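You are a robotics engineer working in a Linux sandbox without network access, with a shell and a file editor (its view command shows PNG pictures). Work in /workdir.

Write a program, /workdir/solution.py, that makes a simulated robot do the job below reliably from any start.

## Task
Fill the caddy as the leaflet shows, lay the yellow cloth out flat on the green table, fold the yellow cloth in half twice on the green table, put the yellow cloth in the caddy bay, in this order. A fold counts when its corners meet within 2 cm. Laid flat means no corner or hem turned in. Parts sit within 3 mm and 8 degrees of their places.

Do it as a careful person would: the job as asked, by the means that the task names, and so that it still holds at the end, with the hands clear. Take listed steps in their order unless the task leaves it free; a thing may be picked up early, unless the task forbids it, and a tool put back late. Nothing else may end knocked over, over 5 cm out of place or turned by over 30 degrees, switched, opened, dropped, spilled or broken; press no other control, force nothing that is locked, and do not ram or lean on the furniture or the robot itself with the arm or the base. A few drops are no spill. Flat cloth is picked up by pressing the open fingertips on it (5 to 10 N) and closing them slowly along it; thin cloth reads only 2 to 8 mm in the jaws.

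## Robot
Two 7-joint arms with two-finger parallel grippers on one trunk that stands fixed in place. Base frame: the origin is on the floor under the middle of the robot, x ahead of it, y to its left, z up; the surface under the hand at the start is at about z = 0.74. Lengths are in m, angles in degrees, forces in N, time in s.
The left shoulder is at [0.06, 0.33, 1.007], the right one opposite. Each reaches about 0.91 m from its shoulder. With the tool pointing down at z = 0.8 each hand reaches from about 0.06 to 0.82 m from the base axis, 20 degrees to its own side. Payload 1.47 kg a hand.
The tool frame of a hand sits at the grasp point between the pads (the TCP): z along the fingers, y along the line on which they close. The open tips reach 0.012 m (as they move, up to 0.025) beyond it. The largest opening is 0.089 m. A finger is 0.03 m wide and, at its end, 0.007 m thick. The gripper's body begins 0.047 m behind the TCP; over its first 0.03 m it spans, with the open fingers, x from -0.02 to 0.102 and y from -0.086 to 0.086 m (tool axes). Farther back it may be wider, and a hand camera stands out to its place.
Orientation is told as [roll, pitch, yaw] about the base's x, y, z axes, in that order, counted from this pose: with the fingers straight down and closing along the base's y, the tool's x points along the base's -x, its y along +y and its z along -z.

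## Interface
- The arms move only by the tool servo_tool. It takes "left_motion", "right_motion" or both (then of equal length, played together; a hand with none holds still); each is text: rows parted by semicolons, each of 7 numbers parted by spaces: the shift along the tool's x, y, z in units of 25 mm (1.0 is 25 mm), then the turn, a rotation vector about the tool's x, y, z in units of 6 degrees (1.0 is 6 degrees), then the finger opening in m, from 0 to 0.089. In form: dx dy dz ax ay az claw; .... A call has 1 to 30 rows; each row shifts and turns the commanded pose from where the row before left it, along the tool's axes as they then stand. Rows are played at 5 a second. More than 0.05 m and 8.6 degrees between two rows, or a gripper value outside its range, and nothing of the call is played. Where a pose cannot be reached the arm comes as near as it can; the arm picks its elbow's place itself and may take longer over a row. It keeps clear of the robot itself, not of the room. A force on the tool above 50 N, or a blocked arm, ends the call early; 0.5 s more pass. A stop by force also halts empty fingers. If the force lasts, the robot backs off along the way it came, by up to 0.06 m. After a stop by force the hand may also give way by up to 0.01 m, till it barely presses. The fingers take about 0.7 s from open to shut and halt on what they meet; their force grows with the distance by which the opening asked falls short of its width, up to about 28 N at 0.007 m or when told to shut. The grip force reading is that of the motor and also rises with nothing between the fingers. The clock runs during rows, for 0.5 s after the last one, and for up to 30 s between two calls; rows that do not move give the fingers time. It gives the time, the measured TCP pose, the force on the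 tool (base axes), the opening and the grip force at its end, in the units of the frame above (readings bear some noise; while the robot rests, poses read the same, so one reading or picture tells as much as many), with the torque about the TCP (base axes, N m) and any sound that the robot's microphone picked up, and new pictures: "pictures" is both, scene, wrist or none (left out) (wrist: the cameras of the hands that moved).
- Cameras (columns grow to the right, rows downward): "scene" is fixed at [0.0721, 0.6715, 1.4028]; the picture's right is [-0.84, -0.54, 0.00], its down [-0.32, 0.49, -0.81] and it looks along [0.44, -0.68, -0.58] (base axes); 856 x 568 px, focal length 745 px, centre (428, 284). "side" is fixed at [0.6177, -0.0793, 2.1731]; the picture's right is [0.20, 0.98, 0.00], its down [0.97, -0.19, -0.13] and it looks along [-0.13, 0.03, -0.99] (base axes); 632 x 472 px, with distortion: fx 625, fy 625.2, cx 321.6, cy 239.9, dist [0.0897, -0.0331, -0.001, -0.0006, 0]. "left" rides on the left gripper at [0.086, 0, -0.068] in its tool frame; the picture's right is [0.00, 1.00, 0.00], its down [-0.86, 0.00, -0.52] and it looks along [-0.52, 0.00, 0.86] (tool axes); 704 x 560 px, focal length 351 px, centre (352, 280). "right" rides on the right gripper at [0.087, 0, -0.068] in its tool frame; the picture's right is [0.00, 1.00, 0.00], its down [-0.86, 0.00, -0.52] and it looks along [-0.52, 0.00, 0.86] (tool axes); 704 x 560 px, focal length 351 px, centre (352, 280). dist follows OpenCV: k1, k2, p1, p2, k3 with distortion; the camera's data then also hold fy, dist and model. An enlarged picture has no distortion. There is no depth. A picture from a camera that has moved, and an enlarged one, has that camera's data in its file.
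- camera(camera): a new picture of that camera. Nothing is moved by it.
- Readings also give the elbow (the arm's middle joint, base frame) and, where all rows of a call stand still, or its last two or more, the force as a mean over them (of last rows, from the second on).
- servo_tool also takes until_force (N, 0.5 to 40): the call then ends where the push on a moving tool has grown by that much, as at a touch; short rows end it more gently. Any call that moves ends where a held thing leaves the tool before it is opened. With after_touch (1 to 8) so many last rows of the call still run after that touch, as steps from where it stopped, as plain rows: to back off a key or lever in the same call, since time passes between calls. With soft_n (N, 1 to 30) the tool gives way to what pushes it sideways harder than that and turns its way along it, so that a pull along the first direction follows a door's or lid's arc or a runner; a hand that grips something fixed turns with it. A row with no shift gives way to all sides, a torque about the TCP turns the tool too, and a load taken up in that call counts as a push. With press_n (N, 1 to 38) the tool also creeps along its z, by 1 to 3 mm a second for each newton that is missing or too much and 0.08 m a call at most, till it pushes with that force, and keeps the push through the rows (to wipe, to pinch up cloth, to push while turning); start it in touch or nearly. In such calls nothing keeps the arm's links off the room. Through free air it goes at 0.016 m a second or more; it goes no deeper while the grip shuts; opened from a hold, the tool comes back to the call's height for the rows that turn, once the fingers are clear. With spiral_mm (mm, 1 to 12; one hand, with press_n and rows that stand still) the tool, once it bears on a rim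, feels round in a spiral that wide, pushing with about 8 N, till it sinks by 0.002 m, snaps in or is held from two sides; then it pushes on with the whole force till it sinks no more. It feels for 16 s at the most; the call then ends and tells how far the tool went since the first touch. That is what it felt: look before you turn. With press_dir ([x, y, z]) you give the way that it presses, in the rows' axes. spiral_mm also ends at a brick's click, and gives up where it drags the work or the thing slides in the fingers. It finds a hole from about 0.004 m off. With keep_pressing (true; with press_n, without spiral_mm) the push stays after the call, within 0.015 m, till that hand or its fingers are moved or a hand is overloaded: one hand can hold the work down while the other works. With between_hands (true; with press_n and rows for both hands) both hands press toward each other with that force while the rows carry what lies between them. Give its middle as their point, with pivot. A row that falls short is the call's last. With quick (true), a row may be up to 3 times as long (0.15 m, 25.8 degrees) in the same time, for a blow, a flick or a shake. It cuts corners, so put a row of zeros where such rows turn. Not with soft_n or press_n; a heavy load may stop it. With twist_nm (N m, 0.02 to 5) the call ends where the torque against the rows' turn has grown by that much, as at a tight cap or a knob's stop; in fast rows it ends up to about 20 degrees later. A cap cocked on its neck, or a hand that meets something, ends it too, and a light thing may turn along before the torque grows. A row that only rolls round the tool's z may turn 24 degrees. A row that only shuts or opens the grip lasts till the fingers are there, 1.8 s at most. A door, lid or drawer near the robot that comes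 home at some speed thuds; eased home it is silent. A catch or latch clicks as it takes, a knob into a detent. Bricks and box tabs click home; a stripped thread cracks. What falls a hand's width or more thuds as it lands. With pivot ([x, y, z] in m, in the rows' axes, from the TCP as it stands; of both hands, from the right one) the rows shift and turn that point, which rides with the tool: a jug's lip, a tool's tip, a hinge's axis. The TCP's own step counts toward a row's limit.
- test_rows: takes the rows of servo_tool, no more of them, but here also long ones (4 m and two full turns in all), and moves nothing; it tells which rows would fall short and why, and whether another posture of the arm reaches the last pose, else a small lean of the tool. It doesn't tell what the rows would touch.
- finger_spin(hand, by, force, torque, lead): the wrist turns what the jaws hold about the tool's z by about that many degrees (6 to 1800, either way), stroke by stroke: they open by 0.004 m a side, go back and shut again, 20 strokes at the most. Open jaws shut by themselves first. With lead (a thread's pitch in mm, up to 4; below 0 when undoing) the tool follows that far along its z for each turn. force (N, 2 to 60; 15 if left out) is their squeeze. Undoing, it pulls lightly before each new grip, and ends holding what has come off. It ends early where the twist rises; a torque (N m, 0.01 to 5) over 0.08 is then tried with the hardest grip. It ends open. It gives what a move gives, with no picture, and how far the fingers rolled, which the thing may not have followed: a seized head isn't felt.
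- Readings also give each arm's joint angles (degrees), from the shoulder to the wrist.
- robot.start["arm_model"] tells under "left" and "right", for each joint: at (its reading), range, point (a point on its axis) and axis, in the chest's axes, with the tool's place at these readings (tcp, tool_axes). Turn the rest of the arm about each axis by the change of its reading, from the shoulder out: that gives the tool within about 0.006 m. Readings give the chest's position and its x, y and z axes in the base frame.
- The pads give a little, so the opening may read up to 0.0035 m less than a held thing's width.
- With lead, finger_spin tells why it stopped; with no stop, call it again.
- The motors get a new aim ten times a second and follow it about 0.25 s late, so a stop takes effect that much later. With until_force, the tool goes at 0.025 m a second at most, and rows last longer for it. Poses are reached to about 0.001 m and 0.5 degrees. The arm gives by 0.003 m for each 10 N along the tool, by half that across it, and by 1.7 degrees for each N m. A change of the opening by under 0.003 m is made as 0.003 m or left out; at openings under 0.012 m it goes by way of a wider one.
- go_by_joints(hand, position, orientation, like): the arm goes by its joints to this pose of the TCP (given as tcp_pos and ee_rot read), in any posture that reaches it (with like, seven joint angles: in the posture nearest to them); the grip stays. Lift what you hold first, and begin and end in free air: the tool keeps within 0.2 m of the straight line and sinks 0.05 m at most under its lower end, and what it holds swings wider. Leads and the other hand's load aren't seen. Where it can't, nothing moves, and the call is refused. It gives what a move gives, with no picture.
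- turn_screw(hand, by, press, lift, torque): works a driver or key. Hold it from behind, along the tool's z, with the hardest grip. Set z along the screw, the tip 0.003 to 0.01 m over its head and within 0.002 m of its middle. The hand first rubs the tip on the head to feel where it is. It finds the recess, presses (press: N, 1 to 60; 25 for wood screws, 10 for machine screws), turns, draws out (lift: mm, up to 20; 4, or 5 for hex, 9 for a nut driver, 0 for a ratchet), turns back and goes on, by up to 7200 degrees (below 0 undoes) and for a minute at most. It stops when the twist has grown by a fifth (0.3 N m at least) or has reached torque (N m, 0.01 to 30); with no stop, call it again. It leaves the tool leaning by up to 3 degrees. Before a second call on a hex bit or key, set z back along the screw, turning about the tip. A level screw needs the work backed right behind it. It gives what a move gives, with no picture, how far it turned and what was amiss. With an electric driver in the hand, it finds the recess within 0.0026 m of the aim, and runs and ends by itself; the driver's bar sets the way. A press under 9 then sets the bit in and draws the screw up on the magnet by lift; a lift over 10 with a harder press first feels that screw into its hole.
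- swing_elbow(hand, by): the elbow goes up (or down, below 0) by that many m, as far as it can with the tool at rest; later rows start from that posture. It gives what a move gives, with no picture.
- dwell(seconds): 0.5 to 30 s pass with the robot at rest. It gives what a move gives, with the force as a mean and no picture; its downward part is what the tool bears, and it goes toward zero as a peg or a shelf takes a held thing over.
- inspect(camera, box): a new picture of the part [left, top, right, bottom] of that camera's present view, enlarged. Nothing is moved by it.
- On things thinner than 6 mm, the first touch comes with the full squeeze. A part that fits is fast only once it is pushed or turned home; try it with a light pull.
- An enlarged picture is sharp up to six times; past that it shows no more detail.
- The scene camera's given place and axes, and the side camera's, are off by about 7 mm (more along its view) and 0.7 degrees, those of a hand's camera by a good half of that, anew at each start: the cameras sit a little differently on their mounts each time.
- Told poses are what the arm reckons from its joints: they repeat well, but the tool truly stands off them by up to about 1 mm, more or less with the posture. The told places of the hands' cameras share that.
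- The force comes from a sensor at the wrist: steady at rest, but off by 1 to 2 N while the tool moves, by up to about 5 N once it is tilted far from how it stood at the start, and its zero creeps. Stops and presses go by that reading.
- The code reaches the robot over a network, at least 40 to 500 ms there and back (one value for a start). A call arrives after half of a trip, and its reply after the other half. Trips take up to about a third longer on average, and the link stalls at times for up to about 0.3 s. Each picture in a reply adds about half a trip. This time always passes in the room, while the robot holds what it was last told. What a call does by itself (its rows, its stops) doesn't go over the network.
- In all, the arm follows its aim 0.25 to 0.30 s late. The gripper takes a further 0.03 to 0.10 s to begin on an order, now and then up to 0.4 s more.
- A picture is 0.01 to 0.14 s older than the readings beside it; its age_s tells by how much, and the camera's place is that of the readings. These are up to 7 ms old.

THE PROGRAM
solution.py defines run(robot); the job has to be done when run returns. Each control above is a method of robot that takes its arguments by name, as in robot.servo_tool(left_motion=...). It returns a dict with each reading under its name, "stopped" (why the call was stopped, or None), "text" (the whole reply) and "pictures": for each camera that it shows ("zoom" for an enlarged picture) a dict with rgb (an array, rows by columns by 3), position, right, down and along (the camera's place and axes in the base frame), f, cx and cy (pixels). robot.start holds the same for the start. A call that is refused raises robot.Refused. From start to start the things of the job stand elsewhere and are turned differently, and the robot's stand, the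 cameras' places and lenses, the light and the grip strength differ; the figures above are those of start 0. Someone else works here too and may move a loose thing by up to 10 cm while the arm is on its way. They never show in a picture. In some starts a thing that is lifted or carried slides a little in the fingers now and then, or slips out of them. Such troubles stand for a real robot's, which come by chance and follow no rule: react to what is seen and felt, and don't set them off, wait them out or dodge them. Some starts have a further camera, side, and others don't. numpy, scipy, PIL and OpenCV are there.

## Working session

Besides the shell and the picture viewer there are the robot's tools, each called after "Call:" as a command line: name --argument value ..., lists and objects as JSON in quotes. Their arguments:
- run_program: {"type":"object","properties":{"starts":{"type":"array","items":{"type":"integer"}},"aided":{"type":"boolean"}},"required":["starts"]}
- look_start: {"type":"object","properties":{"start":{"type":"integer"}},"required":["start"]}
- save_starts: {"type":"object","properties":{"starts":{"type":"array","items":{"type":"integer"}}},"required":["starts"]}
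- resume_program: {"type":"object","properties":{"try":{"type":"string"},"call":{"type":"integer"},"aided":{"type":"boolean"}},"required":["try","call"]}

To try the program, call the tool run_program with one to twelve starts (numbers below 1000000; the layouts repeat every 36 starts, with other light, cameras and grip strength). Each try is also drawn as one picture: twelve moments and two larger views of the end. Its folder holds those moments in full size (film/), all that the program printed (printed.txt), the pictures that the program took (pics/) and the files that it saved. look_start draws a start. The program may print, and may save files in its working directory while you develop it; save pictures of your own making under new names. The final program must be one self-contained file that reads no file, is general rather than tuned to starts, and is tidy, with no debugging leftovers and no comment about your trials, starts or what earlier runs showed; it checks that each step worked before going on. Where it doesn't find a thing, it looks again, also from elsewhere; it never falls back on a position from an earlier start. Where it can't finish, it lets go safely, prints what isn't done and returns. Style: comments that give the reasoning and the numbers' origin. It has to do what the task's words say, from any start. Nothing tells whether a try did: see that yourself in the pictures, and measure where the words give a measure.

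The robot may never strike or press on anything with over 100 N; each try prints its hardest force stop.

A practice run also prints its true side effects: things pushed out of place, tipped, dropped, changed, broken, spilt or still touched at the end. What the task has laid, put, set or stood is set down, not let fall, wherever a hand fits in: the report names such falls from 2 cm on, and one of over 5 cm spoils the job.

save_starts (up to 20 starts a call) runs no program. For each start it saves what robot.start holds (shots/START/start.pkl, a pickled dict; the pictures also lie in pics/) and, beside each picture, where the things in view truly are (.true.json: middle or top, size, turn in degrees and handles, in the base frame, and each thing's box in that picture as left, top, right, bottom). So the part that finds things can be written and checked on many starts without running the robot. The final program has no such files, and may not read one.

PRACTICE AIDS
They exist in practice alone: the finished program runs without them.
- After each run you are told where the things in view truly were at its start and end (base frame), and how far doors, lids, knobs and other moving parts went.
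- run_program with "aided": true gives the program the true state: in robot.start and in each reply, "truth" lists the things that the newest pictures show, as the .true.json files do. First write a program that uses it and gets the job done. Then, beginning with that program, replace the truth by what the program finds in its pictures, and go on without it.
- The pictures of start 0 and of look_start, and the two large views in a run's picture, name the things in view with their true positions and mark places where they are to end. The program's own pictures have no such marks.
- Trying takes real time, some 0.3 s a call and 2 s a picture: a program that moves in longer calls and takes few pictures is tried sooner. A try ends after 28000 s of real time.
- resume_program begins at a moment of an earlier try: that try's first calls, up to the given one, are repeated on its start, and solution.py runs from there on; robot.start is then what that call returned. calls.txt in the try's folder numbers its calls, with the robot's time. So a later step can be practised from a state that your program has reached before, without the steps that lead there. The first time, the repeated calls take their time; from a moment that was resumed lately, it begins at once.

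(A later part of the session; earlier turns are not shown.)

View /workdir/v/a.jpg

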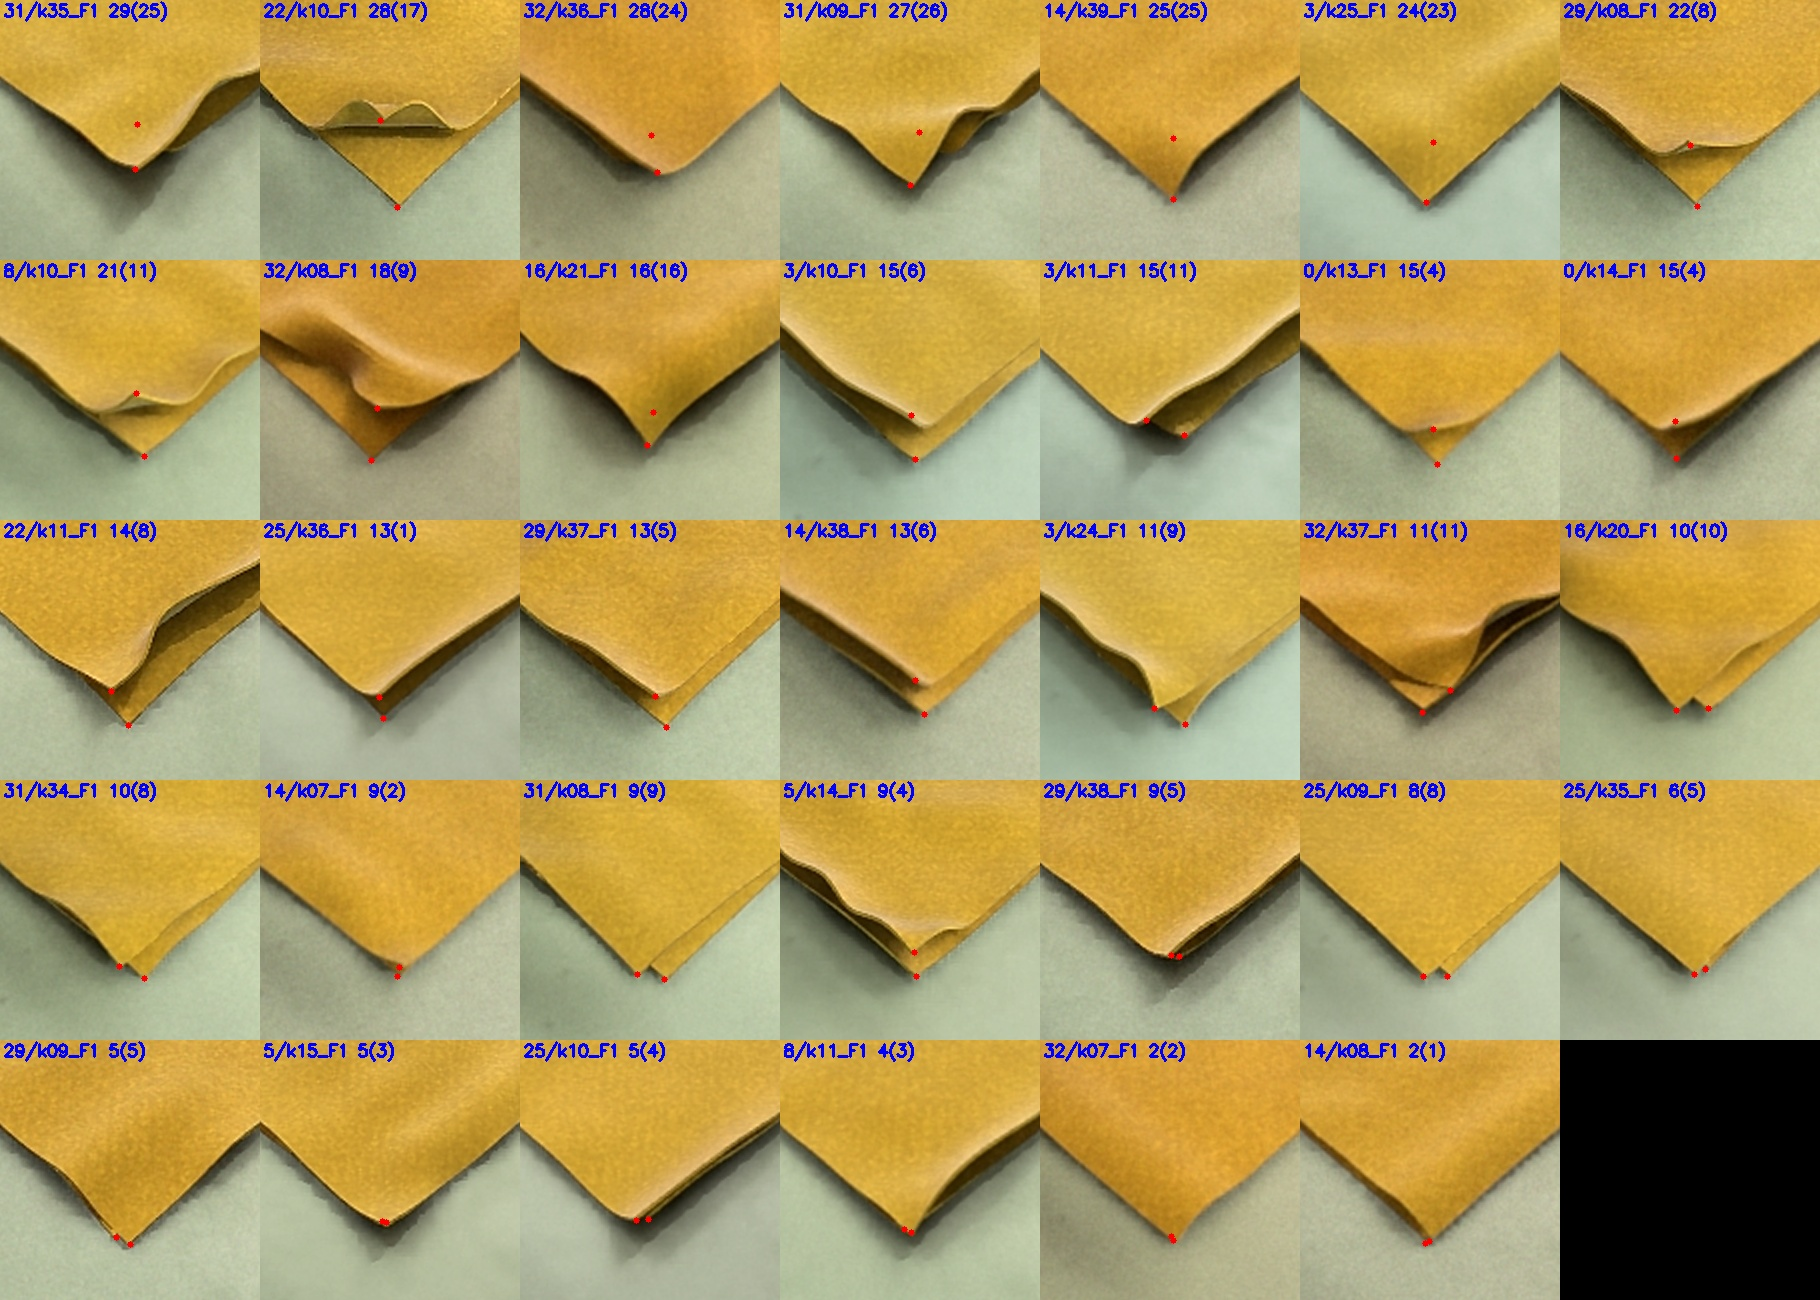

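```bash
cd /workdir; wc -l src/*.py exp4.py exp3.py; cat src/10_core.py
```

```text
   314 src/10_core.py
    50 src/20_see.py
   160 src/30_caddy.py
   204 src/40_parts.py
   148 src/50_bench.py
   334 src/60_fill.py
   124 src/70_cloth.py
   512 src/80_handle.py
   301 src/85_fold.py
    91 src/dbg.py
     4 src/layouts.py
    27 exp4.py
    10 exp3.py
  2279 total
from functools import cached_property
from itertools import product

import numpy as np
import cv2
from scipy.ndimage import gaussian_filter1d, map_coordinates
from scipy.optimize import least_squares, minimize
from scipy.spatial.transform import Rotation

# ---------------------------------------------------------------- the robot

TABLE = 0.74                # table height, from the task's text
TIP = 0.025                 # nearly shut fingertips reach this far beyond the TCP
WIDE = 0.089                # largest opening
SHOULDER = {"left": np.array([0.06, 0.33, 1.007]), "right": np.array([0.06, -0.33, 1.007])}
# From the arm model: upper arm and forearm together are 0.649 m long; the TCP lies
# 0.247 m beyond the wrist along the tool and 0.076 m beside it.
ARM, WRIST_BACK, WRIST_SIDE = 0.649, 0.247, 0.076
DOWN = np.diag([-1.0, 1.0, -1.0])   # tool axes at roll, pitch and yaw 0


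class Trouble(Exception):
    """A step did not go as planned; the caller looks again and decides anew."""


def unit(v):
    return np.asarray(v, float) / max(np.linalg.norm(v), 1e-9)


def heading(v):
    return np.degrees(np.arctan2(v[1], v[0]))


def towards(angle):
    return np.array([np.cos(np.radians(angle)), np.sin(np.radians(angle))])


def wrap(angle, period=360.0):
    return (angle + period / 2) % period - period / 2


def lean_matrix(lean):
    return cv2.Rodrigues(np.radians([lean[1], -lean[0], 0.0]))[0]


class Pose:
    """A TCP pose: place, yaw, and lean (the level direction in which the fingers point
    away from straight down; its length is the angle). The yaw is not wrapped, so that
    a move between two poses turns the way that the last joint has room for."""

    def __init__(self, xy, z, yaw, lean=(0.0, 0.0)):
        self.p = np.array([xy[0], xy[1], z], float)
        self.yaw = float(yaw)
        self.lean = np.array(lean, float)
        c, s = towards(yaw)
        self.axes = lean_matrix(self.lean) @ np.array([[c, -s, 0], [s, c, 0], [0, 0, 1]]) @ DOWN

    def world(self, points):
        return self.p + np.asarray(points) @ self.axes.T

    def at(self, z):
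        return Pose(self.p, z, self.yaw, self.lean)

    def shifted(self, d):
        return Pose(self.p + d, self.p[2] + d[2], self.yaw, self.lean)

    def mix(self, other, t):
        p = self.p + t * (other.p - self.p)
        return Pose(p, p[2], self.yaw + t * (other.yaw - self.yaw), self.lean + t * (other.lean - self.lean))

    def row_to(self, other, opening):
        """The servo's row, in its units of 25 mm and 6 degrees."""
        spin = Rotation.from_matrix(self.axes.T @ other.axes).as_rotvec(degrees=True)
        return [*(self.axes.T @ (other.p - self.p) / 0.025), *(spin / 6), opening]


def azimuth(hand, p):
    return heading(np.asarray(p[:2]) - SHOULDER[hand][:2])


def mid_yaw(hand, p):
    """The yaw at which the last joint is in the middle of its range."""
    return azimuth(hand, p) + (180.0 if hand == "left" else -180.0)


def yaw_choices(hand, p, yaw, period=180.0):
    """The yaws, whole periods apart, that the last joint (175 degrees each way) allows."""
    all_turns = yaw + period * np.arange(-round(720 / period), round(720 / period) + 1)
    return [y for y in all_turns if abs(y - mid_yaw(hand, p)) <= 172]


def stretch_of(hand, pose):
    """Distance from shoulder to wrist at this pose."""
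    z = pose.axes[:, 2]
    d = pose.p - WRIST_BACK * z - SHOULDER[hand]
    along = d @ z
    return np.hypot(along, np.linalg.norm(d - along * z) - WRIST_SIDE)


def reaching(hand, xy, z, yaw, spare=0.02):
    """The pose at this place with the least outward lean that brings it into reach."""
    out = towards(azimuth(hand, xy))
    for angle in range(0, 76, 3):
        pose = Pose(xy, z, yaw, angle * out)
        if stretch_of(hand, pose) <= ARM - spare:
            break
    return pose


class Arm:
    """The arm's kinematics, from the model that the robot gives at the start."""

    def __init__(self, hand, start):
        model, chest = start["arm_model"][hand], np.array(start["chest position"])
        self.hand, self.at, self.range = hand, np.array(model["at"]), np.array(model["range"])
        self.axis, self.point = [unit(a) for a in model["axis"]], np.array(model["point"]) + chest
        self.tcp, self.tool = np.array(model["tcp"]) + chest, np.array(model["tool_axes"]).T

    def forward(self, joints):
        """The TCP, the tool's axes, and a point on each joint's axis and its direction."""
        turn, shift, points, axes = np.eye(3), np.zeros(3), [], []
        for axis, point, angle in zip(self.axis, self.point, np.radians(joints - self.at)):
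            points.append(turn @ point + shift)
            axes.append(turn @ axis)
            turn = turn @ cv2.Rodrigues(axis * angle)[0]
            shift = points[-1] - turn @ point
        return turn @ self.tcp + shift, turn @ self.tool, np.array(points), np.array(axes)

    def solve(self, pose):
        """The joint angles for a pose with the elbow straight up (third joint at 0), which
        keeps it from the wall and the wrist from its ends; None if there are none."""
        if stretch_of(self.hand, pose) > ARM:
            return None
        sign = 1 if self.hand == "left" else -1
        joints = np.array([-sign * azimuth(self.hand, pose.p), 10, 0, 95, 0, 70, sign * (pose.yaw - mid_yaw(self.hand, pose.p))])
        free = np.arange(7) != 2
        for _ in range(25):
            tcp, tool, points, axes = self.forward(joints)
            miss = np.concatenate([pose.p - tcp, 0.3 * cv2.Rodrigues(pose.axes @ tool.T)[0].ravel()])
            if np.linalg.norm(miss) < 0.0005:
                # The elbow is straight at 23 degrees; near that the tool can't be steered.
                inside = np.all(joints > self.range[:, 0] + 5) and np.all(joints < self.range[:, 1] - 5) and joints[3] > 40
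                return joints if inside and abs(joints[4]) < 100 else None
            slopes = np.vstack([np.cross(axes, tcp - points).T, 0.3 * axes.T])[:, free]
            step = np.degrees(np.linalg.solve(slopes.T @ slopes + 1e-5 * np.eye(6), slopes.T @ miss))
            joints[free] += step * min(1, 25 / np.abs(step).max())
        return None


class Rig:
    """Moves in the base frame, on top of the robot's rows."""

    def __init__(self, robot):
        self.robot = robot
        self.now = dict(robot.start)
        self.arms = {h: Arm(h, robot.start) for h in SHOULDER}
        self.asked = {h: 0.0 if self.width(h) < 0.012 else self.width(h) for h in SHOULDER}
        self.aim = {h: None for h in SHOULDER}              # the commanded poses, where known
        self.mount = {h: np.zeros(6) for h in SHOULDER}     # corrections of the hand cameras

    def note(self, reply):
        self.now.update(reply)
        return reply

    @staticmethod
    def check(stopped):
        if stopped:
            raise Trouble(stopped)

    def width(self, hand):
        return self.now[hand + "_grip_width"]

    def force(self, hand):
        return np.array(self.now[hand + "_contact_force"], float)

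    def joints(self, hand):
        return np.array(self.now[hand + "_joint angles"], float)

    def pose(self, hand):
        p, joints = self.now[hand + "_tcp_pos"], self.joints(hand)
        axes = Rotation.from_euler("xyz", self.now[hand + "_ee_rot"], degrees=True).as_matrix() @ DOWN
        lean = unit(axes[:2, 2]) * np.degrees(np.arccos(np.clip(-axes[2, 2], -1, 1)))
        yaw = heading(lean_matrix(lean).T @ axes @ DOWN[:, 0])
        near = mid_yaw(hand, p) + (joints[6] if hand == "left" else -joints[6])
        return Pose(p, p[2], near + wrap(yaw - near), lean)

    def commanded(self, hand):
        """Rows count from the commanded pose. The arm rests up to 1 mm and 0.5 degrees off
        it, so the reading stands in for it only where it is not known."""
        aim = self.aim[hand]
        return aim if aim is not None and self.is_at(hand, aim, 0.002, 1.0) else self.pose(hand)

    def is_at(self, hand, pose, within=0.003, degrees=2.5):
        now = self.pose(hand)
        return (np.linalg.norm(now.p - pose.p) < within
                and np.hypot(now.yaw - pose.yaw, np.linalg.norm(now.lean - pose.lean)) < degrees)

    def swing(self, hand, pose, joints):
        """Goes to a pose by the joints, each turning evenly to these angles. The robot refuses
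        a swing that strays far from the straight line; such a one is made in three parts."""
        def attempt(position, axes, like):
            angles = Rotation.from_matrix(axes @ DOWN).as_euler("xyz", degrees=True)
            try:
                self.note(self.robot.go_by_joints(hand=hand, position=position.tolist(), orientation=angles.tolist(), like=like.tolist()))
            except self.robot.Refused:
                return "the move was refused"
            return self.now["stopped"]

        first, self.aim[hand] = self.joints(hand), pose
        stopped = attempt(pose.p, pose.axes, joints)
        if stopped == "the move was refused":
            for between in (first + (joints - first) / 3, joints - (joints - first) / 3):
                self.check(attempt(*self.arms[hand].forward(between)[:2], between))
            stopped = attempt(pose.p, pose.axes, joints)
        return stopped

    def play(self, rows, **options):
        """Plays rows of any number; tells why they were stopped, or None."""
        if "press_n" in options:
            self.aim.update({hand: None for hand in rows})
        for i in range(0, len(next(iter(rows.values()))), 30):
            texts = {h + "_motion": ";".join(" ".join("%.5f" % v for v in row) for row in r[i:i + 30])
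                     for h, r in rows.items()}
            if self.note(self.robot.servo_tool(**texts, **options))["stopped"]:
                self.aim.update({hand: None for hand in rows})
                return self.now["stopped"]
        return None

    def go(self, ways, grip=None, speed=0.22, settle=0, **options):
        """Moves one or both hands, in step, through their lists of poses."""
        ways = {h: [self.commanded(h)] + (w if isinstance(w, list) else [w]) for h, w in ways.items()}
        for hand in ways if grip is not None else ():
            self.asked[hand] = grip
        rows = {h: [] for h in ways}
        turn = 16.0 if options.get("quick") else 8.0        # degrees a row; 8.6 are allowed
        for k in range(len(next(iter(ways.values()))) - 1):
            count = max(max(np.linalg.norm(w[k + 1].p - w[k].p) / (speed / 5),
                            np.hypot(w[k + 1].yaw - w[k].yaw, np.linalg.norm(w[k + 1].lean - w[k].lean)) / turn)
                        for w in ways.values())
            count = max(1, int(np.ceil(count)))
            for hand, w in ways.items():
                steps = [w[k].mix(w[k + 1], i / count) for i in range(count + 1)]
                rows[hand] += [a.row_to(b, self.asked[hand]) for a, b in zip(steps, steps[1:])]
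        for hand in ways:
            self.aim[hand] = ways[hand][-1]
            rows[hand] += [[0] * 6 + [self.asked[hand]]] * settle
        return self.play(rows, **options)

    def glide(self, hand, stations):
        """Moves a hand and its fingers together, slowly, through these poses with their openings.
        The arm follows a row later than the fingers do, so its part comes a row earlier."""
        rows = []
        for (a, before), (b, after) in zip([(self.commanded(hand), self.asked[hand])] + stations, stations):
            count = int(np.ceil(max(np.linalg.norm(b.p - a.p) / 0.007, abs(after - before) / 0.008, 1)))
            rows += [a.mix(b, i / count).row_to(a.mix(b, (i + 1) / count), before + (after - before) * i / count) for i in range(count)]
        self.aim[hand], self.asked[hand] = stations[-1]
        return self.play({hand: rows + [[0] * 6 + [self.asked[hand]]]})

    def fingers(self, hands, openings, **options):
        """Sets the openings one after the other, with the tools at rest."""
        for hand in hands:
            self.asked[hand] = openings[-1]
        return self.play({h: [[0] * 6 + [w] for w in openings] for h in hands}, **options)

    def look(self, hand):
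        picture = self.note(self.robot.camera(camera=hand))["pictures"][hand]
        return View(picture, self.mount[hand], self.width(hand))


class View:
    """A picture with its pinhole camera, corrected by a shift and a turn in its own axes."""

    def __init__(self, picture, mount=np.zeros(6), opening=WIDE):
        self.rgb, self.opening = picture["rgb"], opening
        self.told_origin = np.array(picture["position"], float)
        told = np.column_stack([picture["right"], picture["down"], picture["along"]])
        self.told_axes = Rotation.from_matrix(told).as_matrix()
        self.lens = np.array([[picture["f"], 0, picture["cx"] - 0.5],
                              [0, picture.get("fy", picture["f"]), picture["cy"] - 0.5], [0, 0, 1]])
        if picture.get("dist") is not None:
            self.rgb = cv2.undistort(self.rgb, self.lens, np.array(picture["dist"], float))
        self.correct(mount)

    @cached_property
    def image(self):
        return balanced(self.rgb)

    @cached_property
    def masks(self):
        return colour_masks(self.image)

    def correct(self, mount):
        self.origin = self.told_origin + self.told_axes @ mount[:3]
        self.axes = self.told_axes @ Rotation.from_rotvec(mount[3:]).as_matrix()

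    def pixel(self, points):
        q = (np.asarray(points, float) - self.origin) @ self.axes @ self.lens.T
        return q[..., :2] / np.maximum(q[..., 2:], 1e-6)

    def pixel_size(self, point):
        return max((point - self.origin) @ self.axes[:, 2], 0.02) / self.lens[0, 0]

    def point(self, pixels, z):
        """Where the rays through these pixels meet the level z."""
        pixels = np.asarray(pixels, float)
        rays = np.concatenate([pixels, np.ones_like(pixels[..., :1])], -1) @ np.linalg.inv(self.lens).T @ self.axes.T
        return self.origin + rays * (z - self.origin[2]) / rays[..., 2:]

    def from_above(self, image, corner, size, z, step=0.001):
        """The image laid out on the level z: rows run along x and columns along y from the corner."""
        level = np.column_stack([[0, step, 0], [step, 0, 0], np.array([*corner, z]) - self.origin])
        shape = (int(size[1] / step), int(size[0] / step))
        return cv2.warpPerspective(image, self.lens @ self.axes.T @ level, shape,
                                   flags=cv2.INTER_LINEAR | cv2.WARP_INVERSE_MAP)
```

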